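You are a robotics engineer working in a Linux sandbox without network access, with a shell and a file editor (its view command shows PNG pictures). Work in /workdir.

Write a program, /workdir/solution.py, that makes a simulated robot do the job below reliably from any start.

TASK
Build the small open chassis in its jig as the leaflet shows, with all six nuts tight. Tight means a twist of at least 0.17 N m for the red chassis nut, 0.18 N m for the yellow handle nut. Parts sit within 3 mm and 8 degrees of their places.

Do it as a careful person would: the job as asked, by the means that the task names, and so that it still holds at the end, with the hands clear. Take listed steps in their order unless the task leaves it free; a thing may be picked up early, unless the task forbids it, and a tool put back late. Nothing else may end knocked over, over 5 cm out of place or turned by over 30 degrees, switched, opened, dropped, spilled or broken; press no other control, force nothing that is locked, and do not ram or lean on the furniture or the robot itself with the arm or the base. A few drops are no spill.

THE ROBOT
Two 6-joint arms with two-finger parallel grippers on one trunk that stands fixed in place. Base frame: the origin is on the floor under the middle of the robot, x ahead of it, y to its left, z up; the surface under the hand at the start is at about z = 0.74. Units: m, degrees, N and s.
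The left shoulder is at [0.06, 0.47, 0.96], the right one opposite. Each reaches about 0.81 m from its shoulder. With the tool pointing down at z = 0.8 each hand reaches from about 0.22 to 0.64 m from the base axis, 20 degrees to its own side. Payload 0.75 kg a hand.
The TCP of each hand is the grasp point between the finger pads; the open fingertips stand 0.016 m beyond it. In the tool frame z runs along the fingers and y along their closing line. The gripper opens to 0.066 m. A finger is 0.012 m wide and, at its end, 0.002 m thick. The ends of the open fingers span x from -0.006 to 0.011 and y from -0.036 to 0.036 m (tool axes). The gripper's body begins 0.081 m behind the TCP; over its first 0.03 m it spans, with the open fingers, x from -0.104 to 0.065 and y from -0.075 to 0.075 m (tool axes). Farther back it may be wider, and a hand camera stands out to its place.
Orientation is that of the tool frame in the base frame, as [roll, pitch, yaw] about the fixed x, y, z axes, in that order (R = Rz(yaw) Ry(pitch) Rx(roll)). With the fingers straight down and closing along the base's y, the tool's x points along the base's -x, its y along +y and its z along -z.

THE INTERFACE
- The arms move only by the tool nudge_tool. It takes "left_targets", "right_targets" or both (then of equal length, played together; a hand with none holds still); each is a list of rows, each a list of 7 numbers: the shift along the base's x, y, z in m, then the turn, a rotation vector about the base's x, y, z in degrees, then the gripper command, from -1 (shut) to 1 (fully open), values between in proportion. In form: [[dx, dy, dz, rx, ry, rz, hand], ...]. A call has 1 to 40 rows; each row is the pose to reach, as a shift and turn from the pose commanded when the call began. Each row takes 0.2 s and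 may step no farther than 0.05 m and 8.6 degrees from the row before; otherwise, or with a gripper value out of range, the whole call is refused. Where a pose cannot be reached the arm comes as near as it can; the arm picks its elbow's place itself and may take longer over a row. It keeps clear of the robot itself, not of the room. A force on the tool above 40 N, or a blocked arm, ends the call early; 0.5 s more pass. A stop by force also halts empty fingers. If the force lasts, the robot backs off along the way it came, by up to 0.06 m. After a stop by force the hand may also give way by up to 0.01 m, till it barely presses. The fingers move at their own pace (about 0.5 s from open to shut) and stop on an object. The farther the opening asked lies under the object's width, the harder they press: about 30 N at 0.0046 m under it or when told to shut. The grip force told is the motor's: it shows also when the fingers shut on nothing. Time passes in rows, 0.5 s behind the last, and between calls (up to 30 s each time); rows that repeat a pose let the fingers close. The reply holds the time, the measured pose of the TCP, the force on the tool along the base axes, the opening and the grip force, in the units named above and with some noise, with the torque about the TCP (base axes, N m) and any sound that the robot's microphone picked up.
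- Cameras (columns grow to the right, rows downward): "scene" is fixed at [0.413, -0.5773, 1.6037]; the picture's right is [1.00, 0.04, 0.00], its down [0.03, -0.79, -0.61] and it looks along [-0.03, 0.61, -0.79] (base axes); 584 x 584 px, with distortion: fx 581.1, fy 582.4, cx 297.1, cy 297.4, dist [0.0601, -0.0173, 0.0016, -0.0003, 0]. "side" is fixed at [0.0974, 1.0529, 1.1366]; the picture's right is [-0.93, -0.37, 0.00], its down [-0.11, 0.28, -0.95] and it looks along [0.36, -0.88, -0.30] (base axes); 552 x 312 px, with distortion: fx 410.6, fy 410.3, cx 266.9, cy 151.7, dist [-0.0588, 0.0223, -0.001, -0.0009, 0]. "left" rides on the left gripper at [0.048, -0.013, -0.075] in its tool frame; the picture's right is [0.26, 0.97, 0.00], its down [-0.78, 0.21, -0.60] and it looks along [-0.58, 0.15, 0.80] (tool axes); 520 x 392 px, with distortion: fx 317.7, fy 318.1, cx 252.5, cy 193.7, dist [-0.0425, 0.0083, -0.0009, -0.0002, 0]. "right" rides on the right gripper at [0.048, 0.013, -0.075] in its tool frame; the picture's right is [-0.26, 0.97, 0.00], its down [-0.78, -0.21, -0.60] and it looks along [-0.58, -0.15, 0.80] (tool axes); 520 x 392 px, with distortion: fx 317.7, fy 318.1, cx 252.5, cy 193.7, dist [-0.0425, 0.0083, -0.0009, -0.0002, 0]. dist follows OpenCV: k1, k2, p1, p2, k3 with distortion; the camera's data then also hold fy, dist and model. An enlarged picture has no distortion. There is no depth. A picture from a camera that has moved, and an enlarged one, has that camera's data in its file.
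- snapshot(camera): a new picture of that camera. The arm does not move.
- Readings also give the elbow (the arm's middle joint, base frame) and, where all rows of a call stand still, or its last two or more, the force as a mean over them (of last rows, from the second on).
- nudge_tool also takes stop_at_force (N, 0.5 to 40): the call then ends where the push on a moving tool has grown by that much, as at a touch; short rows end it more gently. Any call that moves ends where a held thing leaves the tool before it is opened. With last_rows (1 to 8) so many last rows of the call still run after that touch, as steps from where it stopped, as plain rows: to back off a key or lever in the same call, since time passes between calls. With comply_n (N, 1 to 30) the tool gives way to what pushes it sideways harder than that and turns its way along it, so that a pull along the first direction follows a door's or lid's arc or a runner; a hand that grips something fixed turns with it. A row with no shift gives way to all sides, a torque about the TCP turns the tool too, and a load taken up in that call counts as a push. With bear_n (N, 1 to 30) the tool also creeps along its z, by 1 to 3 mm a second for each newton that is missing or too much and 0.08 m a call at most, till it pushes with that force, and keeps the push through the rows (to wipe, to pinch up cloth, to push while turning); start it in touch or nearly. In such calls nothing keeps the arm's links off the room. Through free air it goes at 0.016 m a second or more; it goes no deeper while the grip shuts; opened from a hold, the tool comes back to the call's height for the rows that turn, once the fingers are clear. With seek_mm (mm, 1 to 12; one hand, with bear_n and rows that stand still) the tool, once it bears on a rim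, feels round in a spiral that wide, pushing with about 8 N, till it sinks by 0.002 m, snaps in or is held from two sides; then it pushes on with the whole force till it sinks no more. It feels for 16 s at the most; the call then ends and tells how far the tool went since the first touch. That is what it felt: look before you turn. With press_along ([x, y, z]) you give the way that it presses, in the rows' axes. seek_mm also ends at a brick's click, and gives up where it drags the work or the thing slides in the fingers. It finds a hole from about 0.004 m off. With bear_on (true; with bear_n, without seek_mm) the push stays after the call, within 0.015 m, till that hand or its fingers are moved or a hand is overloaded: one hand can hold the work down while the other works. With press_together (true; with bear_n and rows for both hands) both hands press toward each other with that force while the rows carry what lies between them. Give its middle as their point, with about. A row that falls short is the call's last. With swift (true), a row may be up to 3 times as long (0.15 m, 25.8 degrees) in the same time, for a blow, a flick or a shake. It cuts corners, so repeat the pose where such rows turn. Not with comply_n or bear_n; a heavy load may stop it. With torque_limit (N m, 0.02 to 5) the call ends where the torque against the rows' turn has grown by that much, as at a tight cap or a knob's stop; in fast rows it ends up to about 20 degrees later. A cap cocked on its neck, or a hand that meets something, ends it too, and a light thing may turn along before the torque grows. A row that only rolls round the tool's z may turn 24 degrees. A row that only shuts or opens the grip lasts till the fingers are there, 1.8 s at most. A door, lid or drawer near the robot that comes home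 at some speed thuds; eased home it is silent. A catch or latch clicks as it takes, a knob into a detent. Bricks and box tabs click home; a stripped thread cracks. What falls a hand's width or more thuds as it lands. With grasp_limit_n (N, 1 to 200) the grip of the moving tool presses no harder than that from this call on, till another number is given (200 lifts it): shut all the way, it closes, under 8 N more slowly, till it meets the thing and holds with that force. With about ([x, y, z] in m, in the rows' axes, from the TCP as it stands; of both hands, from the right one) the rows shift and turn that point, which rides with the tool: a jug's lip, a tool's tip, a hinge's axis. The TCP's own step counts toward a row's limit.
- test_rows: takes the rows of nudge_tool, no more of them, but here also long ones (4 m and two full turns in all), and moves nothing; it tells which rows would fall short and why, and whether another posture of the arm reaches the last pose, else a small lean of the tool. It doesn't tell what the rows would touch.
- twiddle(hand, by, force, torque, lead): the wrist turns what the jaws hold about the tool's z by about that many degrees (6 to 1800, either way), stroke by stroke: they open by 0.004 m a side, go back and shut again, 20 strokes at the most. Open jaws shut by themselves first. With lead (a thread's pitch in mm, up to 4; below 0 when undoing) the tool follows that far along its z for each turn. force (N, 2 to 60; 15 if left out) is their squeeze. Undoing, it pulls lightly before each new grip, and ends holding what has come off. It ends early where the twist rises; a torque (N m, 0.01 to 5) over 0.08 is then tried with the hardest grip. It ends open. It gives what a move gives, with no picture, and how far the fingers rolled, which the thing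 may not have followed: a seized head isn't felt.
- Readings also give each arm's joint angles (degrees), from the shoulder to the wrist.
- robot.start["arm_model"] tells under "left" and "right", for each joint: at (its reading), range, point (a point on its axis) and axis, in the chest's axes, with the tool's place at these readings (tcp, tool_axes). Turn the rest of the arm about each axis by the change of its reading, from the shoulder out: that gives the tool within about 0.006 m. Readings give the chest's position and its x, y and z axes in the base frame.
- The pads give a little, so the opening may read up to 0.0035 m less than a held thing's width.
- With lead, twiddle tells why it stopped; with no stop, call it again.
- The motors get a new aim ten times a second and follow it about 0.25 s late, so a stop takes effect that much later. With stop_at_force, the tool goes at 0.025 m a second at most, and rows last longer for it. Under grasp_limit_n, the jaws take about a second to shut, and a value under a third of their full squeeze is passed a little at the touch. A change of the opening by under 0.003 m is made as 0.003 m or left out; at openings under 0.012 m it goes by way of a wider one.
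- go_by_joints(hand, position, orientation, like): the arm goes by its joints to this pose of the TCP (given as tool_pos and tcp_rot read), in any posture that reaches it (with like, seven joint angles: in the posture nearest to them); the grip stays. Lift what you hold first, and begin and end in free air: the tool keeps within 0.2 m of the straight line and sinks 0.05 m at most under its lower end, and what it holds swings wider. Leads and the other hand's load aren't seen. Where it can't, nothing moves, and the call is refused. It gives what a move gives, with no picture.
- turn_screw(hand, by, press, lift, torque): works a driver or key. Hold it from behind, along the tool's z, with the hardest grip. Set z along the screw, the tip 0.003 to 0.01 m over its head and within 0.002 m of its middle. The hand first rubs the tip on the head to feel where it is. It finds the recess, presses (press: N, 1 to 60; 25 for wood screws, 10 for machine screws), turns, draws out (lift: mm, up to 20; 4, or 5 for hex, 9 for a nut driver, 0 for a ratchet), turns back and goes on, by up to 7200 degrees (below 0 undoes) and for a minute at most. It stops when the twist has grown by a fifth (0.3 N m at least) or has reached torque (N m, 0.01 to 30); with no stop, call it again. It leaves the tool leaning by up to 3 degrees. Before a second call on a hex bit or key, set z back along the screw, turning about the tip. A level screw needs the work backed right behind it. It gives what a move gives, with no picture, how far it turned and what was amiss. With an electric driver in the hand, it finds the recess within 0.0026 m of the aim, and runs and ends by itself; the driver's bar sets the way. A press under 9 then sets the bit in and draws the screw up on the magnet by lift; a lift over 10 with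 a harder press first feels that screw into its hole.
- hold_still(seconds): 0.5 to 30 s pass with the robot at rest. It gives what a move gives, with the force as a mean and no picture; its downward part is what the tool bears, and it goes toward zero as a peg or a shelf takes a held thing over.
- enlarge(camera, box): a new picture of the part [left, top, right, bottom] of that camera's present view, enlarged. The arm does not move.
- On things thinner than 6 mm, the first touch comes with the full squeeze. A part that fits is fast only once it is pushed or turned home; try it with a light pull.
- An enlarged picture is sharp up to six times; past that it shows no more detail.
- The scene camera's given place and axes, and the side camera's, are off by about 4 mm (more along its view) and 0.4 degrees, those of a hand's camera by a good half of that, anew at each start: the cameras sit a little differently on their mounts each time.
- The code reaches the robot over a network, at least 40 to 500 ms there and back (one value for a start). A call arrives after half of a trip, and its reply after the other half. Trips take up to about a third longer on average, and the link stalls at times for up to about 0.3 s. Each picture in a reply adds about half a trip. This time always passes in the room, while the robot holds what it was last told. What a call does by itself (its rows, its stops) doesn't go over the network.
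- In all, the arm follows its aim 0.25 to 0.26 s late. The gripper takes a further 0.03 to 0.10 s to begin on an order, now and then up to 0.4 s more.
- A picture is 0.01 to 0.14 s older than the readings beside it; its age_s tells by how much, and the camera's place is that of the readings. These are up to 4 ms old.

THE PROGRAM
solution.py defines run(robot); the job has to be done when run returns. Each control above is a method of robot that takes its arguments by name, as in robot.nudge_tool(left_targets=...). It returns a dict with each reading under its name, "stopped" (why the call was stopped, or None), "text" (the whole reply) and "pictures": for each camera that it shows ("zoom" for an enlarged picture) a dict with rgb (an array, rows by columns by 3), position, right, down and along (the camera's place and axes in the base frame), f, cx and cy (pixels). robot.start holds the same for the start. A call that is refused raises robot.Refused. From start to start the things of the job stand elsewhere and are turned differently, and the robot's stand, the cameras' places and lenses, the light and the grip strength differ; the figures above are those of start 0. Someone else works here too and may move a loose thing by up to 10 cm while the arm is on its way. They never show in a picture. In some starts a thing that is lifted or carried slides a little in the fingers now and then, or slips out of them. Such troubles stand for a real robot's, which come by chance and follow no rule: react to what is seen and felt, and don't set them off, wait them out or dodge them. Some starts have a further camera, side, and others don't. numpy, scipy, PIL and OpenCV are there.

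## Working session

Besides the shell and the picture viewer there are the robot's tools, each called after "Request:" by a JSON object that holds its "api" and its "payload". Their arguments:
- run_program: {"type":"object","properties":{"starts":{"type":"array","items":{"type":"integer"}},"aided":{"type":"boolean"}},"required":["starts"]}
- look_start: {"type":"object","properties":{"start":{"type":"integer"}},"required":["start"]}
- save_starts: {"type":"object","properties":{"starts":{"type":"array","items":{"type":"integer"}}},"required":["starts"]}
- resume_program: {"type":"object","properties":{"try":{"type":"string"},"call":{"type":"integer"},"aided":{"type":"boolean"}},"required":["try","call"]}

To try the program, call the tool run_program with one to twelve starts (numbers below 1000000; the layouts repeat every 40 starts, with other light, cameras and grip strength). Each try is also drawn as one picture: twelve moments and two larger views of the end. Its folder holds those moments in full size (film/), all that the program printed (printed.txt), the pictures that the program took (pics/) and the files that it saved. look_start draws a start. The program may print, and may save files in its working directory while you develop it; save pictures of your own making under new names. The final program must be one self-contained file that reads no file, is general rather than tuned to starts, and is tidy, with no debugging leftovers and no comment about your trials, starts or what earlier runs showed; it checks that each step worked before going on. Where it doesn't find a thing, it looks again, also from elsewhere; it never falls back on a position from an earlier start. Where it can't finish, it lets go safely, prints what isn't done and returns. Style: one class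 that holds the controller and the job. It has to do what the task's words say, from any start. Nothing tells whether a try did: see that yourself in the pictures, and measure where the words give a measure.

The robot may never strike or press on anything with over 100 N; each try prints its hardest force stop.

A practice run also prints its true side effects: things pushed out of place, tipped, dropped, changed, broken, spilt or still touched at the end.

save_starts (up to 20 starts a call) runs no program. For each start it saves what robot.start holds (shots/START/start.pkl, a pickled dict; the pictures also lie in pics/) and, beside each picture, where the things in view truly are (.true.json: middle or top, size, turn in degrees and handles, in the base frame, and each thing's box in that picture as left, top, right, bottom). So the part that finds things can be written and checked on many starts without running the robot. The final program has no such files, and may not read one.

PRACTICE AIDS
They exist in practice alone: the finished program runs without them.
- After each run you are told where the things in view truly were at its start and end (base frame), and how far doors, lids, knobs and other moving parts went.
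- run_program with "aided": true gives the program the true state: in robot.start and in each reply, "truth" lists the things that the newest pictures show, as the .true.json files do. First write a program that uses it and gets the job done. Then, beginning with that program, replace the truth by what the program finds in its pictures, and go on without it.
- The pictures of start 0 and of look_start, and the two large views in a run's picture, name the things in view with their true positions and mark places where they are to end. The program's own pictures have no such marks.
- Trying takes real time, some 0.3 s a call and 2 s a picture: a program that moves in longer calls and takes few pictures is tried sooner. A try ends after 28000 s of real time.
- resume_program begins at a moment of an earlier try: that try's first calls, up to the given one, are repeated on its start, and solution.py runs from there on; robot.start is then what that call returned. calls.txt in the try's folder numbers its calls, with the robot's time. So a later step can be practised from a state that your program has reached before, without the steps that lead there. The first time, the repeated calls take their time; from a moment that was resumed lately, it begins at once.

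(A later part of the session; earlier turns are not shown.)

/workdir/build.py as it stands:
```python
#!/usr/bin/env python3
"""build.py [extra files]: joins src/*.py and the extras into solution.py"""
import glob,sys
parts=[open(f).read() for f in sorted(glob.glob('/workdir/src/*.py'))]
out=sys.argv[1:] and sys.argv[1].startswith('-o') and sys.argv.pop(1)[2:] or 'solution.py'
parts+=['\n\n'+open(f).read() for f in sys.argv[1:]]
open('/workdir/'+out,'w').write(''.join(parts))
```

```bash
cd /workdir && python3 build.py -ofinal_check.py && sed -n 1,420p final_check.py
```

```text
"""Builds the small open chassis in its jig with two soft arms that are guided by their cameras."""
import contextlib
import functools
import itertools
from types import SimpleNamespace as Record

import cv2
import numpy as np
from scipy.spatial.transform import Rotation

MM = 1e-3
DEG = np.pi / 180
EX, EY, EZ = np.eye(3)
HANDS = ("left", "right")


# ---------------------------------------------------------------- poses

def rot_x(a):
    c, s = np.cos(a), np.sin(a)
    return np.array([[1, 0, 0], [0, c, -s], [0, s, c]])


def rot_y(a):
    c, s = np.cos(a), np.sin(a)
    return np.array([[c, 0, s], [0, 1, 0], [-s, 0, c]])


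def rot_z(a):
    c, s = np.cos(a), np.sin(a)
    return np.array([[c, -s, 0], [s, c, 0], [0, 0, 1]])


def pose(position=(0, 0, 0), rotation=None):
    result = np.eye(4)
    result[:3, 3] = position
    if rotation is not None:
        result[:3, :3] = rotation
    return result


def inverse(a):
    return np.linalg.inv(a)


def apply(a, points):
    return np.asarray(points) @ a[:3, :3].T + a[:3, 3]


def difference(a, b):
    """Shift and rotation vector, in world axes, that lead from pose b to pose a."""
    return np.r_[a[:3, 3] - b[:3, 3], Rotation.from_matrix(a[:3, :3] @ b[:3, :3].T).as_rotvec()]


def moved(a, step):
    """Pose a after a shift and a turn about its own origin, both in world axes."""
    return pose(a[:3, 3] + step[:3], cv2.Rodrigues(np.asarray(step[3:], float))[0] @ a[:3, :3])


def raised(a, height):
    return pose(a[:3, 3] + EZ * height, a[:3, :3])


def between(a, b, share):
    return moved(a, difference(b, a) * share)


def yaw_of(a):
    return np.arctan2(a[1, 0], a[0, 0])


def tilt_of(a):
    return np.arccos(np.clip(a[2, 2], -1, 1))


def wrap(angle, period=2 * np.pi):
    return (angle + period / 2) % period - period / 2


def unit(v):
    return v / np.maximum(np.linalg.norm(v, axis=-1, keepdims=True), 1e-12)


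def norm(v):
    return np.linalg.norm(v, axis=-1)


# ---------------------------------------------------------------- shapes (drawn in mm)
# A shape has edge samples, which are looked for in pictures, and convex solids, which hide and collide.

ANY, BLACK, SLATE, RED, YELLOW, BLUE, ORANGE, WOOD, DARKER = PAINTS = range(9)
SIDES = 10


def new_shape():
    return Record(edges=[], solids=[])


def add_edge(shape, a, b, face1, face2, paint=ANY, radius=0.0, weight=1.0, spacing=1.0):
    """A straight edge between two faces; with a radius, a to b is the axis of its rounding.
    With one normal for both faces it is a mark on a face, darker on the left of a to b."""
    a, b = np.asarray(a, float), np.asarray(b, float)
    count = max(1, int(round(norm(b - a) / spacing)))
    for share in (np.arange(count) + 0.5) / count:
        shape.edges.append(np.r_[a + share * (b - a), unit(b - a), face1, face2, radius, 0, paint, weight])


def add_solid(shape, outline, low, high, frame=np.eye(4)):
    """A convex prism over a counter-clockwise outline."""
    outline = np.asarray(outline, float)
    run = unit(np.roll(outline, -1, 0) - outline)
    normals = np.vstack([np.c_[run[:, 1], -run[:, 0], np.zeros(len(run))], EZ, -EZ])
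    offsets = np.r_[(normals[:-2, :2] * outline).sum(1), high, -low]
    normals = normals @ frame[:3, :3].T
    planes = np.c_[normals, (offsets + normals @ frame[:3, 3]) * MM]
    corners = apply(frame, [[*p, z] for p in outline for z in (low, high)]) * MM
    shape.solids.append((planes[np.arange(SIDES) % len(planes)], corners))


def rectangle(x0, x1, y0, y1):
    return np.array([[x0, y0], [x1, y0], [x1, y1], [x0, y1]], float)


def ring(x, y, radius, count, phase=0.0):
    angles = np.arange(count) * 2 * np.pi / count + phase
    return np.c_[x + radius * np.cos(angles), y + radius * np.sin(angles)]


def add_prism(shape, outline, low, high, paint=ANY, frame=np.eye(4), solid=True, skip=(), rim=(1, 1), uprights=1.0):
    """The edges of a sharp prism; rim weighs its lower and upper outline, skip names sides without edges."""
    outline, turn = np.asarray(outline, float), frame[:3, :3]
    run = unit(np.roll(outline, -1, 0) - outline)
    normals = np.c_[run[:, 1], -run[:, 0], np.zeros(len(run))] @ turn.T
    for i, (p, q) in enumerate(zip(outline, np.roll(outline, -1, 0))):
        for z, up, weight in ((low, -1, rim[0]), (high, 1, rim[1])):
            if weight and i not in skip:
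                add_edge(shape, *apply(frame, [[*p, z], [*q, z]]), normals[i], up * turn[:, 2], paint, weight=weight)
        if uprights and i not in skip and (i - 1) % len(outline) not in skip:
            add_edge(shape, *apply(frame, [[*p, low], [*p, high]]), normals[i - 1], normals[i], paint, weight=uprights)
    if solid:
        add_solid(shape, outline, low, high, frame)


def add_mark(shape, outline, z, up=1, weight=1.0, paint=DARKER):
    """The rim of a dark hole in a level face."""
    outline = outline[::up]
    for p, q in zip(outline, np.roll(outline, -1, 0)):
        add_edge(shape, [*p, z], [*q, z], EZ * up, EZ * up, paint, weight=weight)


def add_hole(shape, x, radius, low, high):
    for z, up in ((low, -1), (high, 1)):
        add_mark(shape, ring(x, 0, radius * 1.0086, 24), z, up, weight=1.5)


def add_flanks(shape, x, radius, low, high, paint=ANY, weight=1.0):
    """The two outlines of an upright cylinder."""
    for z in np.linspace(low + 0.5, high - 0.5, int(high - low)):
        for side in (-1, 1):
            shape.edges.append(np.r_[x, 0, z, EZ, EX, EX, radius, side, paint, weight])
    add_solid(shape, ring(x, 0, radius, 8), low, high)


def add_stud(shape, x, radius, low, high, chamfer):
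    add_flanks(shape, x, radius, low, high - chamfer)
    add_prism(shape, ring(x, 0, radius - chamfer, 12), high - chamfer, high, rim=(0, 1), uprights=0, solid=False)


def add_rounded_block(shape, half_x, half_y, low, high, corner, bevel, paint, foot=0.3):
    """A block with rounded upright corners and a rounded upper edge."""
    arcs = []
    for k, (sx, sy) in enumerate(((1, 1), (-1, 1), (-1, -1), (1, -1))):
        centre = np.array([sx * (half_x - corner), sy * (half_y - corner), 0])
        arcs += [(centre, rot_z((k + t) * 90 * DEG)[:, 0]) for t in np.linspace(0, 1, 4)]
        add_edge(shape, centre + EZ * low, centre + EZ * (high - bevel), arcs[-4][1], arcs[-1][1], paint, corner, 0.7)
    for (c1, n1), (c2, n2) in zip(arcs, arcs[1:] + arcs[:1]):
        inner, top = corner - bevel, EZ * (high - bevel)
        add_edge(shape, c1 + n1 * inner + top, c2 + n2 * inner + top, unit(n1 + n2), EZ, paint, bevel)
        add_edge(shape, c1 + n1 * corner + EZ * low, c2 + n2 * corner + EZ * low, unit(n1 + n2), -EZ, paint, weight=foot)
    cut = 0.6 * corner
    outline = [[half_x, half_y - cut], [half_x - cut, half_y], [cut - half_x, half_y], [-half_x, half_y - cut]]
    add_solid(shape, np.vstack([outline, np.negative(outline)]), low, high - 0.3 * bevel)


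def add_wedge(shape, near, far, edges=True):
    """A dark grey taper between two level rectangles, each given as x0, x1, y0, y1, z."""
    a, b = (np.c_[rectangle(*end[:4]), [end[4]] * 4] for end in (near, far))
    sides = unit(np.cross(np.roll(a, -1, 0) - a, b - a))
    sides *= np.sign(((a - (a + b).mean(0) / 2) * sides).sum(1))[:, None]
    up = EZ * np.sign(near[4] - far[4])
    for i in range(4 * edges):
        add_edge(shape, a[i], b[i], sides[i - 1], sides[i], SLATE, spacing=0.5)
        add_edge(shape, a[i], a[(i + 1) % 4], sides[i], up, SLATE, spacing=0.25)
    planes = np.c_[np.vstack([sides, up, -up]), np.r_[(sides * a).sum(1), up @ a[0], -up @ b[0]] * MM]
    shape.solids.append((planes[np.arange(SIDES) % 6], np.stack([a, b], 1).reshape(-1, 3) * MM))


def edge_cloud(hulls, spacing):
    """Points along the edges of prisms whose corners are listed in pairs, one from each end."""
    points = []
    for hull in hulls:
        for a, b in zip(np.vstack([hull[::2], hull]), np.vstack([hull[1::2], np.roll(hull, 2, 0)])):
            points.append(np.linspace(a, b, int(norm(b - a) / spacing) + 2))
    points = np.vstack(points)
    return points[np.unique((points / MM / 1.5).round(), axis=0, return_index=True)[1]]


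def finish(shape, spacing=4 * MM):
    """Packs a drawn shape into arrays in metres."""
    rows = np.array(shape.edges).reshape(-1, 16)
    corners = np.vstack([c for _, c in shape.solids])
    middles = np.array([c.mean(0) for _, c in shape.solids])
    return Record(point=rows[:, :3] * MM, tangent=rows[:, 3:6], face1=rows[:, 6:9], face2=rows[:, 9:12],
                  radius=rows[:, 12] * MM, side=rows[:, 13], paint=rows[:, 14].astype(int), weight=rows[:, 15],
                  planes=np.array([p for p, _ in shape.solids]), middles=middles,
                  cloud=edge_cloud([c for _, c in shape.solids], spacing),
                  reaches=np.array([norm(c - m).max() for (_, c), m in zip(shape.solids, middles)]),
                  low=corners.min(0), high=corners.max(0))


# ---------------------------------------------------------------- the kit (mm; a part's origin is under its middle)

JIG_TOP, FOOT_TOP, STUD_TOP, RAIL, PEG_TOP, POST_TOP, UPRIGHT, COLLAR = 7.4, 14.3, 67.0, 20.0, 29.7, 102.8, 60.0, 4.0


def draw_jig():
    shape = new_shape()
    add_rounded_block(shape, 90, 125, 0, JIG_TOP, 8, 1, WOOD)
    for x, y in itertools.product((-60, 60), (-90, 90)):
        add_prism(shape, rectangle(x - 16.4, x + 16.4, y - 16.4, y + 16.4), JIG_TOP, JIG_TOP + 5, solid=False,
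                  rim=(0.5, 0.7), uprights=0.5)
        add_solid(shape, rectangle(x - 16.4, x + 16.4, y - 16.4, y + 16.4), 0, JIG_TOP + 4.4)
    for y in (-114, 114):
        add_mark(shape, ring(0, y, 4.5, 24), JIG_TOP + 0.5, paint=ANY)
    return finish(shape)


def draw_foot():
    shape = new_shape()
    add_rounded_block(shape, 12, 12, 2.8, FOOT_TOP, 2, 1.3, ANY, foot=1.0)
    add_rounded_block(shape, 12, 12, 0, 2.8, 2, 0.01, BLACK)
    add_stud(shape, 0, 2.97, FOOT_TOP, STUD_TOP, 0.9)
    return finish(shape)


def draw_rail(half):
    shape = new_shape()
    add_prism(shape, rectangle(20 - half, half - 20, -10, 10), 0, RAIL, BLACK, skip=(1, 3), rim=(0.3, 0.7))
    for k in (-1, 1):
        add_prism(shape, rectangle(*sorted((k * (half - 20), k * half)), -10, 10), 0, RAIL, rim=(0.5, 1))
        add_hole(shape, k * (half - 10), 3.3, 0, RAIL)
    return shape


def draw_long_rail():
    shape = draw_rail(100)
    for x in (-35, 35):
        add_stud(shape, x, 2.35, RAIL, PEG_TOP, 0.8)
    return finish(shape)


def draw_cross_rail():
    shape = draw_rail(70)
    add_stud(shape, 0, 2.4, RAIL, POST_TOP, 0.8)
    for k in (-1, 1):
        add_prism(shape, rectangle(*sorted((k * 10.3, k * 13)), -9.4, 9.4), RAIL, 26.5, rim=(0.3, 0.3), uprights=0.3)
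    return finish(shape)


def draw_upright():
    shape = new_shape()
    turns = [rot_z(k * 90 * DEG) for k in range(4)]
    quarter = np.array([[10, -9], [10, -3.5], [2.8, -1], [2.8, 1], [10, 3.5], [10, 9]])
    add_prism(shape, np.vstack([quarter @ turn[:2, :2].T for turn in turns]), 0, UPRIGHT, solid=False, rim=(0.3, 1.5),
              uprights=0.3)
    for turn in turns:
        add_solid(shape, [[1, 2.8], [2.8, 1], [10, 3.5], [10, 9], [9, 10], [3.5, 10]], 0, UPRIGHT, pose(rotation=turn))
    add_solid(shape, rectangle(-4, 4, -4, 4), 0, UPRIGHT)
    bore = np.array([[2.87, -1.43], [2.87, 1.43]])
    add_mark(shape, np.vstack([bore @ turn[:2, :2].T for turn in turns]), UPRIGHT, weight=1.5)
    return finish(shape)


def draw_carrier():
    shape = new_shape()
    add_prism(shape, rectangle(-70, 70, -9, 9), 0, 9, BLUE, rim=(0.7, 1))
    for k in (-1, 1):
        add_hole(shape, k * 60, 3.1, 0, 9)
        add_prism(shape, ring(k * 38, 0, 3.5, 6), 9, 16, rim=(0.5, 0.5), uprights=0.5)
    return finish(shape)


def draw_handle():
    shape = new_shape()
    for k in (-1, 1):
        add_prism(shape, rectangle(*sorted((k * 79, k * 101)), -10, 10), 0, 10, ORANGE, skip=(2 + k,), rim=(0.7, 1))
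        add_hole(shape, k * 90, 3.45, 0, 10)
        add_prism(shape, rectangle(*sorted((k * 64, k * 79)), -8, 8), 0, 10, ORANGE, skip=(1, 3), rim=(0.7, 0.7))
        slope = pose([k * 48.3, 0, 17.6], rot_y(k * np.arctan2(25.2, 31.9)))
        add_prism(shape, rectangle(-20.3, 20.3, -8, 8), -5, 5, ORANGE, slope, skip=(1, 3), rim=(0.1, 0.1))
    add_prism(shape, rectangle(-32.4, 32.4, -8, 8), 25.2, 35.2, ORANGE, skip=(1, 3), rim=(0.3, 0.3))
    return finish(shape)


def draw_nut(radius, height, paint):
    shape = new_shape()
    add_prism(shape, ring(0, 0, radius, 48), COLLAR, height, paint, solid=False, rim=(0.7, 1), uprights=0)
    add_flanks(shape, 0, radius + 0.3, COLLAR, height, paint, 0.5)
    add_flanks(shape, 0, 6.5, 0, COLLAR, paint, 0.3)
    add_mark(shape, ring(0, 0, 6.5, 36), 0, -1, 0.7, ANY)
    add_hole(shape, 0, 3.3, 0, height)
    return finish(shape)


def draw_leaflet():
    shape = new_shape()
    add_prism(shape, rectangle(0, 302, -212, 212), -3, 0, frame=pose(rotation=rot_y(-60 * DEG)), rim=(0, 1), uprights=0)
    add_solid(shape, [[2, 0], [190, 0], [153, 260]], -212, 212, pose(rotation=rot_x(90 * DEG)))
    return finish(shape, 8 * MM)


def draw_bench():
    """The table and the wall behind it, round the jig that is screwed to it."""
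    shape = new_shape()
    add_solid(shape, rectangle(-232, 312, -1200, 1200), -100, 0)
    add_solid(shape, rectangle(305, 500, -1200, 1200), -100, 1000)
    return finish(shape, 1.0)


def draw_stand():
    """The plate that carries the arms and their sockets, in the base frame, with the room that the robot keeps round them."""
    shape = new_shape()
    add_solid(shape, rectangle(-200, 179, -620, 620), 600, 851)
    for y in (-470, 470):
        add_solid(shape, ring(60, y, 85, 8), 850, 910)
        add_solid(shape, ring(60, y, 55, 8), 910, 1010)
    return finish(shape, 25 * MM)


SHAPES = dict(leaflet=draw_leaflet(), bench=draw_bench(), stand=draw_stand(),
              jig=draw_jig(), foot=draw_foot(), long=draw_long_rail(), cross=draw_cross_rail(), upright=draw_upright(),
              carrier=draw_carrier(), handle=draw_handle(), red=draw_nut(11.6, 15, RED), yellow=draw_nut(14.5, 15.8, YELLOW))


def new_body(kind, where):
    return Record(kind=kind, shape=SHAPES[kind], pose=where, place=None, tight=False, tries=[])


def new_hold(width, tip, spots=(0,), yaws=(0,), cost=0.0, roll=0, level=0):
    """A way to hold a part: over a width, at one of the spots along it, with the fingertips at the height tip.
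    For a part that has rolled about its length, this height counts from the given level in the part."""
    return Record(width=width * MM, tip=tip * MM, spots=np.array(spots) * MM, cost=cost, toppled=roll > 0,
                  yaws=np.add.outer((0, 180) if roll else 0, yaws).ravel() * DEG, frame=pose(EZ * level * MM, rot_x(-roll * DEG)))


def new_kind(name, title, paint, core, turns, holes, pegs, seat, meet, places, yaw, rolls, holds):
    """core: the height of a point amid its paint. turns: in how many ways it looks the same. Its holes meet what
    they go over at the height meet and end at seat; its pegs take later parts; its places are in the jig's frame.
    Its rests are the ways it can lie, upright first and then rolled about its length."""
    rests = []
    for roll in (0, *rolls):
        turned = pose(rotation=rot_x(roll * DEG))
        turned[:3, 3] = -apply(turned, EZ * core * MM) * [1, 1, 0] - EZ * apply(turned, SHAPES[name].cloud)[:, 2].min()
        rests.append(Record(pose=turned, turns=1 if roll % 180 else turns))
    return Record(title=title, paint=paint, core=EZ * core * MM, turns=turns, holds=holds, rests=rests, nut=turns > 4,
                  lever=max(holes[-1], 15 * (turns == 4)) * MM,
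                  holes=np.outer(holes, EX) * MM, pegs=np.outer(pegs, EX) * MM, depth=(meet - seat) * MM,
                  places=[pose(np.array([x, y, seat]) * MM, rot_z(yaw * DEG)) for x, y in places])


CORNERS = [(60, 90), (60, -90), (-60, 90), (-60, -90)]
FLANKS, ENDS, BAYS = [(60, 0), (-60, 0)], [(0, 90), (0, -90)], [(0, 35), (0, -35)]
ROUND = range(0, 180, 15)
FOOT_SEAT = 8.25
LONG_SEAT = FOOT_SEAT + FOOT_TOP
CROSS_SEAT = LONG_SEAT + RAIL
STUD_TIP, PEG_TIP, POST_TIP = FOOT_SEAT + STUD_TOP, LONG_SEAT + PEG_TOP, CROSS_SEAT + POST_TOP
FRAME_TOP = CROSS_SEAT + RAIL
HANDLE_SEAT = FRAME_TOP + UPRIGHT
SHELVES = [("foot", LONG_SEAT), ("long", CROSS_SEAT), ("cross", FRAME_TOP), ("carrier", CROSS_SEAT + 9), ("red", FRAME_TOP + 15)]
KINDS = dict(
    foot=new_kind("foot", "foot", ANY, 7, 4, [0], [0], FOOT_SEAT, JIG_TOP + 4, CORNERS, 0, (90, 100), [
        new_hold(24, 7.5), new_hold(6, 25, yaws=range(0, 90, 15), cost=1), new_hold(24, -5, yaws=[90], roll=90, level=7)]),
    long=new_kind("long", "long rail", BLACK, 10, 2, [-90, 90], [-35, 35], LONG_SEAT, STUD_TIP, FLANKS, 90, (90, 45), [
        new_hold(20, 6, range(-90, 91, 15)), new_hold(5, 21, (-35, 35), ROUND, 9),
        *(new_hold(width, -4, (-80, -60, 0, 60, 80), roll=roll, level=10) for width, roll in ((28, 45), (20, 90)))]),
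    cross=new_kind("cross", "cross rail", BLACK, 10, 2, [-60, 60], [0], CROSS_SEAT, STUD_TIP, ENDS, 0, (92, 70, 40), [
        new_hold(20, 6, range(-60, 61, 10)), new_hold(5, 40, [0], ROUND, 5),
        *(new_hold(width, -4, (-55, -35, 35, 55), roll=roll, level=10) for width, roll in ((28, 45), (20, 90)))]),
    red=new_kind("red", "red nut", RED, 9, 24, [0], [], FRAME_TOP, STUD_TIP, CORNERS, 0, (90, 180), [
        new_hold(24, 6), new_hold(24, -6, yaws=[90], roll=90, level=9), new_hold(24, -1, roll=180, level=9)]),
    carrier=new_kind("carrier", "board carrier", BLUE, 4.5, 2, [-60, 60], [], CROSS_SEAT, PEG_TIP, BAYS, 0, (90, 45, 130, 180), [
        new_hold(18, 2.5, range(-60, 61, 10)), new_hold(6.5, 9.5, (-38, 38), ROUND, 4),
        *(new_hold(9 if roll == 90 else 18, -5, (-55, -20, 0, 20, 55), roll=roll, level=4.5) for roll in (45, 90, 130, 180))]),
    upright=new_kind("upright", "upright", ANY, 30, 4, [0], [], FRAME_TOP, POST_TIP, ENDS, 0, (90,), [
        new_hold(20, 44), *(new_hold(20, -6, yaws=[90], cost=level / 20, roll=90, level=level) for level in (15, 30, 45))]),
    handle=new_kind("handle", "handle", ORANGE, 30, 2, [-90, 90], [], HANDLE_SEAT, POST_TIP, [(0, 0)], 90, (92, 60, 30, 180), [
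        new_hold(16, 24, range(-24, 25, 8)), new_hold(10, -4, (-90, -72, 72, 90), roll=90, level=5),
        *(new_hold(width, tip, (-20, 20), roll=roll, level=30) for width, tip, roll in ((18, -7, 45), (10, -4, 90), (16, -2, 180)))]),
    yellow=new_kind("yellow", "yellow nut", YELLOW, 9, 24, [0], [], HANDLE_SEAT + 10, POST_TIP, ENDS, 0, (90, 180), [
        new_hold(30, 6), new_hold(30, -7, yaws=[90], roll=90, level=10), new_hold(30, -1, roll=180, level=10)]))


def like_turns(name):
    """The turns about its upright axis that leave a part looking the same."""
    return np.array([pose(rotation=rot_z(2 * np.pi * k / KINDS[name].turns)) for k in range(KINDS[name].turns)])


def is_toppled(part):
    return bool(tilt_of(part.pose) > (45 if KINDS[part.kind].turns > 2 else 25) * DEG)


def core_of(part):
    return apply(part.pose, KINDS[part.kind].core)


# ---------------------------------------------------------------- looking at edges
# A view is a picture with a pinhole lens; its eye holds the camera's pose (x right, y down, z ahead),
# and its screens are the parts of the robot as they stood when it was taken.
```

```bash
cd /workdir && sed -n 420,980p final_check.py
```

```text
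def project(view, points):
    local = apply(inverse(view.eye.pose), points)
    depth = np.maximum(local[..., 2], 1e-3)
    return local[..., :2] / depth[..., None] * view.f + view.centre, depth


def in_picture(view, pixels, border=0):
    size = np.array(view.rgb.shape[1::-1])
    return ((pixels >= border) & (pixels <= size - 1 - border)).all(-1)


def world_solids(bodies):
    """Planes, middles and sizes of the bodies' solids; a body's blur is how much larger it is taken to be."""
    planes, middles, reaches = [], [], []
    for body in bodies:
        normals = body.shape.planes[..., :3] @ body.pose[:3, :3].T
        grow = getattr(body, "blur", -0.3 * MM)
        planes.append(np.dstack([normals, body.shape.planes[..., 3] + normals @ body.pose[:3, 3] + grow]))
        middles.append(apply(body.pose, body.shape.middles))
        reaches.append(body.shape.reaches + 2 * max(grow, 0))
    return np.vstack(planes), np.vstack(middles), np.concatenate(reaches)


def hidden(points, origin, solids):
    """Which points a solid hides from the origin; one that holds the origin hides nothing."""
    planes, middles, reaches = solids
    rays = points - origin
    length = norm(rays)
    ahead = unit(rays) @ (middles - origin).T
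    near = (norm(middles - origin) ** 2 - ahead ** 2 < reaches ** 2) & (ahead > -reaches)
    ray, solid = np.nonzero(near & (ahead - reaches < length[:, None]))
    rate = np.einsum("nkj,nj->nk", planes[solid, :, :3], rays[ray])
    rate[np.abs(rate) < 1e-12] = 1e-12
    share = (planes[..., 3] - planes[..., :3] @ origin)[solid] / rate
    enter = np.where(rate < 0, share, 0).max(1)
    leave = np.where(rate > 0, share, 1).min(1)
    result = np.zeros(len(points), bool)
    result[ray[(enter > 0) & (enter < np.minimum(leave, 1))]] = True
    return result


def outline_points(shape, origin, pick):
    """Where the picked edge samples show from an origin in the shape's frame, and to which side their paint lies."""
    point, tangent, face1, face2 = shape.point[pick], shape.tangent[pick], shape.face1[pick], shape.face2[pick]
    radius, side = shape.radius[pick], shape.side[pick]
    sight = unit(origin - point)
    facing1, facing2 = (sight * face1).sum(1), (sight * face2).sum(1)
    across = unit(np.cross(tangent, sight))
    mark = (face1 * face2).sum(1) > 0.9999
    middle = unit(face1 + face2)
    outward = across * np.where(side != 0, side, np.where(mark, 1, np.sign((across * middle).sum(1))))[:, None]
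    crease = (np.minimum(facing1, facing2) > 0) & ~mark
    shown = (np.maximum(facing1, facing2) > np.where(mark, 0.15, 0.03)) | (side != 0)
    point = point + radius[:, None] * np.where(crease[:, None], middle, outward)
    weight = shape.weight[pick] * np.where(crease & (radius > 0.5 * MM), 0.15, 1.0)
    weight = weight * np.where(crease & np.isin(shape.paint[pick], (BLACK, SLATE)), 0.2, 1.0)
    return point, outward, shown, crease, weight


def visible_samples(view, body, solids, spacing=3.0):
    """The body's edge samples that the view should show, thinned to about one in so many pixels."""
    shape, origin = body.shape, view.eye.pose[:3, 3]
    scale = view.f * MM / max(norm(origin - body.pose[:3, 3]), 0.05)
    share = min(1.0, scale / spacing)
    pick = np.nonzero((np.arange(len(shape.point)) * 0.618034) % 1 < share)[0]
    local, outward, shown, crease, weight = outline_points(shape, apply(inverse(body.pose), origin), pick)
    world = apply(body.pose, local)
    pixels, depth = project(view, world)
    keep = np.nonzero(shown & (depth > 0.02) & in_picture(view, pixels, 4))[0]
    if solids is not None and len(keep):
        keep = keep[~hidden(world[keep], origin, solids)]
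    ahead = project(view, world[keep] + 0.1 * MM * shape.tangent[pick[keep]] @ body.pose[:3, :3].T)[0]
    aside = project(view, world[keep] + 0.1 * MM * outward[keep] @ body.pose[:3, :3].T)[0]
    run = unit(ahead - pixels[keep])
    normal = np.c_[run[:, 1], -run[:, 0]]
    normal *= np.where(((aside - pixels[keep]) * normal).sum(1) < 0, -1, 1)[:, None]
    return Record(view=view, body=body, pick=pick[keep], local=local[keep], pixels=pixels[keep], normal=normal,
                  paint=shape.paint[pick[keep]], crease=crease[keep], weight=weight[keep], scale=view.f / depth[keep])


def paint_match(paint, rgb):
    """How well colours (0 to 255, last axis) fit a paint, from 0 to 1; wood may be bleached by too much light."""
    r, g, b = np.moveaxis(rgb + 8.0, -1, 0)
    if paint == RED:
        value = np.minimum(r / g - 1.33, (b / g - 0.68) * 4)
    elif paint == YELLOW:
        value = np.minimum(g / b - 1.55, (g / r - 0.62) * 5)
    elif paint == BLUE:
        value = b / r - 1.45
    elif paint == ORANGE:
        value = np.minimum(np.minimum(r / g - 1.3, g / b - 1.05), (0.7 - g / r) * 5) * 1.5
    elif paint == WOOD:
        value = np.minimum(np.maximum((r / b - 1.1) * 3, (r - 256) / 20), np.minimum((g / r - 0.72) * 5, 2.2 - r / b))
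    elif paint in (BLACK, SLATE):
        value = ((80 if paint == BLACK else 120) - np.maximum(np.maximum(r, g), b)) / 60
    else:
        return np.ones(rgb.shape[:-1], np.float32)
    return np.clip(value / 0.35, 0, 1)


def find_steps(samples, reach, count=4):
    """Searches across each sample for steps in colour; adds their offsets (pixels) and their merits."""
    half = int(np.ceil(reach)) + 3
    offsets = np.arange(-half, half + 1)
    spots = (samples.pixels[:, None] + offsets[:, None] * samples.normal[:, None]).astype(np.float32)
    run = samples.normal[:, None, ::-1].astype(np.float32) * np.float32([1.2, -1.2])
    colour = sum(cv2.remap(samples.view.smooth, spots + k * run, None, cv2.INTER_LINEAR, borderMode=cv2.BORDER_REPLICATE)
                 for k in (-1, 0, 1)) / 3
    slope = norm(colour[:, 2:] - colour[:, :-2])
    before, middle, after = slope[:, 1:-3], slope[:, 2:-2], slope[:, 3:-1]
    inner, outer = colour[:, 1:-5], colour[:, 5:-1]
    contrast = np.maximum(middle - samples.view.grain, 0) / (25 + colour[:, 3:-3].mean(-1))
    merit = contrast ** 2 / (contrast ** 2 + 0.1 ** 2) * (middle >= before) * (middle > after)
    for paint in np.unique(samples.paint[samples.paint != ANY]):
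        rows = samples.paint == paint
        inside, outside = inner[rows], outer[rows]
        if paint == DARKER:
            fit = inside.sum(-1) < outside.sum(-1)
        else:
            beyond = paint_match(paint, outside)
            if paint == BLACK:
                beyond = inside.sum(-1) > outside.sum(-1)
            fit = paint_match(paint, inside) * np.where(samples.crease[rows, None], beyond, 1 - 0.7 * beyond)
        merit[rows] *= 0.03 + 0.97 * fit
    place = offsets[3:-3] + np.clip(0.5 * (after - before) / np.maximum(2 * middle - before - after, 1e-6), -0.5, 0.5)
    best = np.argsort(-merit, axis=1)[:, :count]
    samples.offset = np.take_along_axis(place, best, 1)
    samples.merit = np.take_along_axis(merit, best, 1)


def match_steps(samples, spread):
    """Soft match of samples to their steps: misfit (pixels), trust in it, and the samples' world points."""
    world = apply(samples.body.pose, samples.local)
    slid = ((project(samples.view, world)[0] - samples.pixels) * samples.normal).sum(1)
    gaps = samples.offset - slid[:, None]
    odds = samples.merit * np.exp(-0.5 * (gaps / spread[:, None]) ** 2)
    total = odds.sum(1)
    return (odds * gaps).sum(1) / (total + 1e-12), total / (total + 0.2), world


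def fit_edges(views, bodies, priors, others=(), start=3 * MM, spacing=3.0):
    """Moves bodies and eyes till the bodies' edges lie on those in the views.

    priors: (thing, expected pose, its covariance) for each body or eye that may move; others only hide things.
    Leaves on each of these its covariance, and on each body the share and number of samples that were found."""
    slot = {id(thing): 6 * k for k, (thing, _, _) in enumerate(priors)}
    width = start
    while True:
        last = width < 0.3 * MM
        screens = [world_solids([*bodies, *others, *view.screens]) for view in views]
        sets = [visible_samples(view, body, solids, spacing if width < 1.5 * MM else 2 * spacing)
                for view, solids in zip(views, screens) for body in bodies]
        sets = [s for s in sets if len(s.pick)]
        for samples in sets:
            find_steps(samples, np.clip(2.5 * width * samples.scale.mean(), 3, 70))
        for shrink in (1.0, 0.85, 0.7, 0.6, 0.5):
            matrix, vector = np.zeros((6 * len(priors),) * 2), np.zeros(6 * len(priors))
            for thing, expected, covariance in priors:
                span = slice(slot[id(thing)], slot[id(thing)] + 6)
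                matrix[span, span] = np.linalg.inv(covariance)
                vector[span] = matrix[span, span] @ difference(expected, thing.pose)
            for samples in sets:
                spread = np.maximum(width * shrink * samples.scale, 0.8)
                samples.misfit, samples.trust, world = match_steps(samples, spread)
                eye = samples.view.eye
                tilt = (samples.normal * (samples.pixels - samples.view.centre)).sum(1) / samples.view.f
                push = (np.c_[samples.normal, -tilt] * samples.scale[:, None]) @ eye.pose[:3, :3].T
                free = [(thing, sign) for thing, sign in ((samples.body, 1), (eye, -1)) if id(thing) in slot]
                if not free:
                    continue
                rows = np.hstack([sign * np.c_[push, np.cross(world - thing.pose[:3, 3], push)] for thing, sign in free])
                index = np.concatenate([slot[id(thing)] + np.arange(6) for thing, _ in free])
                weight = samples.weight * samples.trust / (spread ** 2 + (0.25 * MM * samples.scale) ** 2)
                matrix[np.ix_(index, index)] += rows.T @ (rows * weight[:, None])
                vector[index] += rows.T @ (weight * samples.misfit)
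            step = np.linalg.solve(matrix, vector)
            for thing, _, _ in priors:
                thing.pose = moved(thing.pose, step[slot[id(thing)]:slot[id(thing)] + 6])
        if last:
            break
        width *= 0.5
    covariance = np.linalg.inv(matrix)
    for thing, _, _ in priors:
        span = slice(slot[id(thing)], slot[id(thing)] + 6)
        thing.covariance = covariance[span, span]
    for thing in [*bodies, *(v.eye for v in views)]:
        own = [s for s in sets if thing is s.body or thing is s.view.eye]
        thing.seen = sum((s.weight * s.trust).sum() for s in own)
        thing.match = thing.seen / (sum(s.weight.sum() for s in own) + 5)
    return sets


def make_view(picture, eye, screens):
    rgb = np.ascontiguousarray(picture["rgb"][..., :3])
    smooth = cv2.GaussianBlur(rgb.astype(np.float32), (0, 0), 0.7)
    grain = 1.2 * np.median(norm(smooth[::4, 2::2] - smooth[::4, :-2:2]))
    return Record(rgb=rgb, smooth=smooth, grain=grain, eye=eye, screens=screens, f=picture["f"],
                  centre=np.array([picture["cx"], picture["cy"]]))


def camera_pose(picture):
    axes = np.array([picture["right"], picture["down"], picture["along"]], float).T
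    return pose(picture["position"], Rotation.from_matrix(axes).as_matrix())


def aim_roughly(view, body, span):
    """Turns the view's eye by the picture shift, up to span at the body, that lays most of its edges on edges."""
    samples = visible_samples(view, body, None, 4)
    if len(samples.pick) < 10:
        return
    reach = int(span * samples.scale.mean())
    slopes = cv2.Sobel(view.smooth, -1, 1, 0), cv2.Sobel(view.smooth, -1, 0, 1)
    sector = np.round(np.arctan2(samples.normal[:, 1], samples.normal[:, 0]) / np.pi * 8).astype(int) % 8
    votes = np.zeros((2 * reach + 1,) * 2, np.float32)
    for k in range(8):
        edges = np.pad(cv2.GaussianBlur(edge_strength(view.smooth, slopes, k * np.pi / 8), (0, 0), 2.0), reach)
        for (u, v), weight in zip(samples.pixels[sector == k].round().astype(int), samples.weight[sector == k]):
            votes += weight * edges[v:v + 2 * reach + 1, u:u + 2 * reach + 1]
    down, right = (np.array(np.unravel_index(votes.argmax(), votes.shape)) - reach) / view.f
    view.eye.pose = moved(view.eye.pose, np.r_[0, 0, 0, view.eye.pose[:3, :3] @ [down, -right, 0]])


def edge_strength(image, slopes, angle):
    """From 0 to 1, how clearly the image steps along the given direction."""
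    c, s = np.float32(np.cos(angle)), np.float32(np.sin(angle))
    along, across = norm(slopes[0] * c + slopes[1] * s), norm(slopes[1] * c - slopes[0] * s)
    contrast = np.maximum(along - across, 0) / (25 + image.mean(-1))
    return contrast / (contrast + 0.5)


def plan_view(view, height, xs, ys):
    """The view laid flat on a level plane; rows run along xs, columns along ys. Also tells which cells it holds."""
    points = np.stack(np.broadcast_arrays(xs[:, None], ys[None], height), -1)
    pixels, depth = project(view, points)
    image = cv2.remap(view.smooth, pixels.astype(np.float32), None, cv2.INTER_LINEAR, borderMode=cv2.BORDER_REPLICATE)
    return image, in_picture(view, pixels) & (depth > 0.02)


def box_corners(body):
    return apply(body.pose, list(itertools.product(*zip(body.shape.low, body.shape.high))))


def on_table(shift, turn, height=1e-5, tilt=1e-5):
    """The covariance of a pose that is free mainly in the table's plane."""
    return np.diag([shift, shift, height, tilt, tilt, turn]) ** 2


def in_space(shift, turn):
    return on_table(shift, turn, shift, turn)


def lying_doubt(part, shift, turn):
    """The covariance of a loose part's pose; one that is not level may be off in height and tilt, too."""
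    return on_table(shift, turn, 1.5 * MM, 5 * DEG) if tilt_of(part.pose) > DEG else on_table(shift, turn)


# ---------------------------------------------------------------- searching for parts

def search_maps(view, scale):
    """Sharp and blunt maps of the view's edges in eight directions, maps of its paints, and hints where to search."""
    def widened(image, size):
        size = 2 * max(1, int(round(size * scale))) + 1
        return cv2.dilate(image.astype(np.float32), cv2.getStructuringElement(cv2.MORPH_ELLIPSE, (size, size)))
    slopes = cv2.Sobel(view.smooth, -1, 1, 0), cv2.Sobel(view.smooth, -1, 0, 1)
    edges = np.array([edge_strength(view.smooth, slopes, k * np.pi / 8) for k in range(8)])
    paints = np.array([paint_match(paint, view.smooth) for paint in PAINTS], np.float32)
    hints = [widened(paint, 3 * MM) > 0.5 for paint in paints]
    busy = cv2.GaussianBlur(edges.max(0), (0, 0), 8 * MM * scale)
    hints[ANY] = busy > 0.07 + np.percentile(busy, 15)
    return Record(sharp=np.array([cv2.GaussianBlur(e, (0, 0), 0.4 * MM * scale) for e in edges]), paints=paints, hints=hints,
                  blunt=np.array([cv2.GaussianBlur(widened(e, MM), (0, 0), 0.7 * MM * scale) for e in edges]))


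def boundless(view):
    """The same view as if its picture had no border."""
    return Record(eye=view.eye, f=view.f, centre=view.centre + 5000, rgb=np.broadcast_to(0, (10000, 10000)))


def template_scores(view, edges, paints, body, shifts):
    """How well the body's edges and paints fit maps of the view, for each shift of it."""
    scale = view.f * MM / norm(view.eye.pose[:3, 3] - body.pose[:3, 3])
    samples = visible_samples(boundless(view), body, world_solids([body]), scale * len(body.shape.point) / 200)
    height, width = view.rgb.shape[:2]
    local = apply(inverse(view.eye.pose) @ body.pose, samples.local).T.astype(np.float32)
    x, y, z = local[:, None] + (shifts @ view.eye.pose[:3, :3]).T.astype(np.float32)[..., None]
    u, v = (a / z * np.float32(view.f) + np.float32(centre + 0.5) for a, centre in zip((x, y), view.centre))
    inside = (u > 8) & (u < width - 8) & (v > 8) & (v < height - 8)
    index = np.where(inside, v.astype(np.int32) * width + u.astype(np.int32), 8 * width + 8)
    sector = np.round(np.arctan2(samples.normal[:, 1], samples.normal[:, 0]) / np.pi * 8).astype(int) % 8
    inward = np.round(-samples.normal * min(2.5 * scale, 7)).astype(int) @ [1, width]
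    paint = paints.take(index + (samples.paint * height * width + inward))
    fits = edges.take(index + sector * height * width) * (0.1 + 0.9 * paint) * inside
    return fits @ samples.weight / (samples.weight.sum() + 2)


def level_grid(xs, ys):
    x, y = np.meshgrid(xs, ys)
    return np.c_[x.ravel(), y.ravel(), np.zeros(x.size)]


def yaw_step(part):
    """The turn about its core that moves a part's far end by a millimetre."""
    return MM / norm((apply(part.pose, part.shape.cloud) - core_of(part))[:, :2]).max()


def snap(view, maps, part, span, swing):
    """Shifts a part by up to span and turns it till its end has moved by up to swing, to where it fits the view best."""
    steps, centre, options = np.arange(-span, span + MM / 2, MM), pose(core_of(part)), []
    shifts = level_grid(steps, steps)
    for yaw in np.arange(-swing, swing + MM / 2, 1.5 * MM) / MM * yaw_step(part):
        turned = centre @ pose(rotation=rot_z(yaw)) @ inverse(centre) @ part.pose
        scores = template_scores(view, maps.sharp, maps.paints, new_body(part.kind, turned), shifts)
        options.append((scores.max(), pose(shifts[scores.argmax()]) @ turned))
    part.pose = max(options, key=lambda option: option[0])[1]


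def search(view, maps, name, rest, spots, solids, count):
    """The likeliest poses of a part that lies in a resting pose with its core over one of the spots."""
    cores = spots + apply(rest.pose, KINDS[name].core)
    pixels = project(view, cores)[0]
    keep = np.nonzero(in_picture(view, pixels, 4))[0]
    keep = keep[maps.hints[KINDS[name].paint][tuple(pixels[keep, ::-1].astype(int).T)]]
    spots = spots[keep[~hidden(cores[keep], view.eye.pose[:3, 3], solids)]]
    yaws = np.arange(0, 2 * np.pi / rest.turns, 3.5 * yaw_step(new_body(name, rest.pose)))
    scores, tiles = np.zeros((len(spots), len(yaws))), np.floor(spots[:, :2] / 0.11) @ [1, 100]
    for tile in np.unique(tiles):
        middle = spots[tiles == tile].mean(0)
        for k, yaw in enumerate(yaws):
            body = new_body(name, pose(middle, rot_z(yaw)) @ rest.pose)
            scores[tiles == tile, k] = template_scores(view, maps.blunt, maps.paints, body, spots[tiles == tile] - middle)
    found, best = [], scores.max(1)
    while len(found) < count and best.max(initial=0) > 0.33:
        k = best.argmax()
        found.append(new_body(name, pose(spots[k], rot_z(yaws[scores[k].argmax()])) @ rest.pose))
        snap(view, maps, found[-1], 12 * MM, 10.5 * MM)
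        best[norm(spots - spots[k]) < 0.018] = 0
    return found


def sureness(part):
    """A fitted part's match, which counts for less where little of it was seen."""
    return part.match * part.seen / (part.seen + 20)


def agreement(views, part, others, doubt=2 * MM):
    """How well a part matches in all the views that should show it, each of which may be a little off."""
    seen, weight = 0.0, 10.0
    for view in views:
        if in_picture(view, project(view, box_corners(part))[0]).any():
            twin = new_body(part.kind, part.pose)
            sets = fit_edges([view], [twin], [(twin, part.pose, on_table(doubt, 1.5 * DEG))], others, doubt)
            seen, weight = seen + twin.seen, weight + sum(samples.weight.sum() for samples in sets)
    return seen / weight


# ---------------------------------------------------------------- the arms (shoulder at the origin, six joints)

UPPER_ARM, KINK, FOREARM, WRIST = np.hypot(0.3, 0.06), np.arctan2(0.3, 0.06), 0.3, 0.2
TOOL_AXES = rot_y(90 * DEG)
LOWEST = np.array([-170, -95, 16, -150, 12, -168]) * DEG
HIGHEST = np.array([170, 69, 170, 150, 121, 168]) * DEG
FOLDED = np.array([0, -35, 120, 0, 80, 0]) * DEG
FULL_GAP, FINGERTIP, PAD = 66 * MM, np.array([3, 0, 16]) * MM, np.array([3, 0, 13]) * MM


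def links(q):
    """Frames of the upper arm, the forearm and the tool; the first two run along their x."""
    upper = rot_z(q[0]) @ rot_y(q[1] - KINK)
    fore = rot_z(q[0]) @ rot_y(q[1] + q[2] - 90 * DEG)
    hand = fore @ rot_x(q[3]) @ rot_y(q[4]) @ rot_x(q[5])
    elbow = upper[:, 0] * UPPER_ARM
    return pose(rotation=upper), pose(elbow, fore), pose(elbow + fore[:, 0] * FOREARM + hand[:, 0] * WRIST, hand @ TOOL_AXES)


def forward(q):
    return links(q)[2]


def joints_for(tool):
    """Joint angles for one tool pose or a stack of them; too far off, the arm is stretched toward it."""
    wrist = tool[..., :3, 3] - WRIST * tool[..., :3, 2]
    swing, span = np.arctan2(wrist[..., 1], wrist[..., 0]), norm(wrist)
    rise = np.arcsin(wrist[..., 2] / span)
    rise = rise + np.arccos(np.clip((UPPER_ARM ** 2 + span ** 2 - FOREARM ** 2) / (2 * UPPER_ARM * span), -1, 1))
    bend = np.pi - np.arccos(np.clip((UPPER_ARM ** 2 + FOREARM ** 2 - span ** 2) / (2 * UPPER_ARM * FOREARM), -1, 1))
    fore = Rotation.from_euler("ZY", np.stack([swing, bend - rise], -1).reshape(-1, 2)).as_matrix()
    m = np.swapaxes(fore.reshape(tool[..., :3, :3].shape), -1, -2) @ tool[..., :3, :3] @ TOOL_AXES.T
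    return np.stack([swing, KINK - rise, bend + 90 * DEG - KINK, np.arctan2(m[..., 1, 0], -m[..., 2, 0]),
                     np.arccos(np.clip(m[..., 0, 0], -1, 1)), np.arctan2(m[..., 0, 1], m[..., 0, 2])], -1)


def leeway(q):
    """How far the joints stay from their limits."""
    return np.minimum(q - LOWEST, HIGHEST - q).min(-1)


def joint_axes(q):
    """A point on each joint's axis, the axes, and the tool's pose."""
    upper, fore, tool = links(q)
    wrist = tool[:3, 3] - WRIST * tool[:3, 2]
    points = np.array([0 * EZ, 0 * EZ, fore[:3, 3], wrist, wrist, wrist])
    pitch = fore[:3, :3] @ rot_x(q[3])[:, 1]
    return points, np.array([EZ, upper[:3, 1], upper[:3, 1], fore[:3, 0], pitch, tool[:3, 2]]), tool


def jacobian(q):
    points, axes, tool = joint_axes(q)
    return np.hstack([np.cross(axes, tool[:3, 3] - points), axes]).T


def loads(q):
    """The turning load of the arm's weight on each joint, as weight times lever in rough units."""
    points, axes, tool = joint_axes(q)
    masses = ((points[2], 0.45, 2), (points[3], 1.0, 3), (apply(tool, [-0.02, 0, -0.11]), 1.2, 6))
    return sum(weight * (np.cross(spot - points, -EZ) * axes).sum(1) * (np.arange(6) < count) for spot, weight, count in masses)


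SAG = np.array([0, 1.0, 0.6, 5.0, 2.0, 5.0]) * DEG
FRICTION = np.array([0.14, 0.2, 0.19, 0.1, 0.13, 0.15]) * DEG
SLACK = np.array([0.05, 0.03, 0.05, 0.12, 0.08, 0.15]) * DEG
LOAD_FRICTION = np.array([0, 0.5, 0.45, 0.1, 0.5, 0.2])


def trailing(q, way):
    """By how much the soft joints come to rest beside their aim after moving the given way."""
    sag = SAG * loads(q)
    return sag - way * (FRICTION + LOAD_FRICTION * np.abs(sag))


def grip_for(gap):
    return float(np.clip(2 * gap / FULL_GAP - 1, -1, 1))


def tool_turn(yaw, lean=0.0):
    """Fingers down and closing square to the yaw, their tips leant toward it."""
    return rot_z(yaw) @ rot_y(-lean) @ np.diag([-1.0, 1.0, -1.0])


def backed(tool, distance):
    """A tool pose drawn up and back in the fingers' plane, so that its camera still sees where they were."""
    return pose(tool[:3, 3] + distance * (0.45 * (EZ - tool[2, 1] * tool[:3, 1]) - 0.55 * tool[:3, 2]), tool[:3, :3])


@functools.lru_cache(maxsize=None)
def draw_gripper(gap):
    """The gripper in its tool frame, at a gap in mm."""
    shape = new_shape()
    for k in (-1, 1):
        def section(x0, x1, y0, y1, z):
            return (x0, x1, *sorted((k * (gap / 2 + y0), k * (gap / 2 + y1))), z)
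        add_wedge(shape, section(-2, 8, 0.08, 1.7, 16), section(-18.6, 17.1, 4.7, 22.1, -30))
        add_wedge(shape, section(-18.6, 17.1, 4.7, 22.1, -30), section(-30, 26, 6, 26, -52), edges=False)
        add_wedge(shape, section(-30, 26, 6, 26, -52), section(-30, 26, 0, 26, -74), edges=False)
    add_solid(shape, rectangle(-25, 25, -77, 77), -100, -76)
    add_solid(shape, rectangle(-112, -25, -30, 30), -140, -90)
    add_solid(shape, rectangle(-35, 35, -40, 40), -215, -100)
    return finish(shape, 15 * MM)


def draw_camera(side):
    shape = new_shape()
    add_solid(shape, rectangle(25, 65, side * 12 - 15, side * 12 + 15), -100, -69)
    return finish(shape, 15 * MM)


def draw_link(length, radius):
    shape = new_shape()
    add_solid(shape, ring(0, 0, radius, 8), -0.5 * radius, length / MM + 0.5 * radius, pose(rotation=TOOL_AXES))
    return finish(shape, 30 * MM)


CAMERA_SHAPES = dict(left=draw_camera(-1), right=draw_camera(1))
LINK_SHAPES = draw_link(FOREARM, 50), draw_link(UPPER_ARM, 60)


def paced(length, step):
    """Distances along a way, at most a step apart, that start and end gently."""
    count = max(2, int(np.ceil(1.4 * length / step)))
    speeds = np.minimum(1.0, np.minimum(np.arange(1, count + 1) / 2, (np.arange(count, 0, -1) / 3.5) ** 1.5))
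    return np.cumsum(speeds) / speeds.sum() * length


def leg_lengths(postures):
    return np.maximum(norm(np.diff(postures, axis=0) * [0.55, 0.5, 0.4, 0.3, 0.35, 0.33]), 1e-6)


def sweep(postures, step=0.045):
    """Postures along straight legs in joint space."""
    ends = np.r_[0, np.cumsum(leg_lengths(postures))]
    distances = paced(ends[-1], step)
    return list(np.array([np.interp(distances, ends, column) for column in np.array(postures).T]).T)


def hoist(q, height):
    """Postures in which the tool rises; where the arm is too short to go straight up, the shoulder swings it."""
    postures, count = [q], int(height / 0.02) + 1
    for _ in range(count):
        q, tool = postures[-1], forward(postures[-1])
        straight = joints_for(raised(tool, height / count))
        fits = leeway(straight) >= min(leeway(q), 3 * DEG) and np.abs(straight - q).max() < 14 * DEG
        postures.append(straight if fits else q - np.eye(6)[1] * height / count / norm(tool[:2, 3]))
    return postures


def folded(q, share):
    """A posture with the hand drawn in toward the shoulder."""
    return q + share * (FOLDED - q) * [0, 1, 1, 1, 1, 0]


@functools.lru_cache(maxsize=None)
def grasps_for(name, toppled=False):
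    """Tool poses in a part's frame, the width that each spans, and how awkward it is."""
    poses, widths, costs = [], [], []
    for hold in (hold for hold in KINDS[name].holds if hold.toppled == toppled):
        for x, yaw, lean in itertools.product(hold.spots, hold.yaws, np.arange(-40, 56, 5) * DEG):
            turn = tool_turn(yaw, lean)
            poses.append(hold.frame @ pose(np.array([x, 0, hold.tip + 5 * MM * abs(np.sin(lean))]) - turn @ FINGERTIP, turn))
            widths.append(hold.width)
            costs.append(hold.cost + (lean / (28 * DEG)) ** 2 * (1 if lean >= 0 else 3) + (x / (45 * MM)) ** 2)
    return Record(name=name, toppled=toppled, poses=np.array(poses), widths=np.array(widths), costs=np.array(costs))


def strain(q):
    """How awkward postures are; infinite for those that cannot be taken."""
    cost = (np.maximum(52 * DEG - q[..., 2], 0) / (13 * DEG)) ** 2 + (np.maximum(6 * DEG - leeway(q), 0) / (4 * DEG)) ** 2
    return np.where(leeway(q) < 0, np.inf, cost + 0.1 * q[..., 5] ** 2)


# ---------------------------------------------------------------- keeping clear

def obstacles(bodies):
    return Record(points=np.vstack([apply(body.pose, body.shape.cloud) for body in bodies]), solids=world_solids(bodies))


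def point_distance(points, solids, limit):
    """About how near the points come to the solids, up to a limit."""
    planes, middles, reaches = solids
    points = points[((points > (middles - reaches[:, None]).min(0) - limit) &
                     (points < (middles + reaches[:, None]).max(0) + limit)).all(1)]
    squares = (points ** 2).sum(1)[:, None] - 2 * points @ middles.T + (middles ** 2).sum(1)
    point, solid = np.nonzero(squares < (reaches + limit) ** 2)
    outside = np.einsum("nkj,nj->nk", planes[solid, :, :3], points[point]) - planes[solid, :, 3]
    return outside.max(1).min(initial=limit)


def clearance(bodies, scene, limit=0.01):
    own = obstacles(bodies)
    return min(point_distance(scene.points, own.solids, limit), point_distance(own.points, scene.solids, limit))


def overlaps(part, others, pegged=False):
    """Whether a part would reach well into others; it is lifted a little, lest their faces lie flush.
    Pegged others may pass through its middle."""
    points = part.shape.cloud if pegged else np.vstack([part.shape.cloud, part.shape.middles])
    return bool(others) and point_distance(apply(raised(part.pose, 3 * MM), points), world_solids(others), MM) < -1.5 * MM


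# ---------------------------------------------------------------- the job

STAND, TABLE, CRUISE, STAND_OFF = new_body("stand", pose()), 0.74, 0.125, pose(-EZ * 0.06)
```

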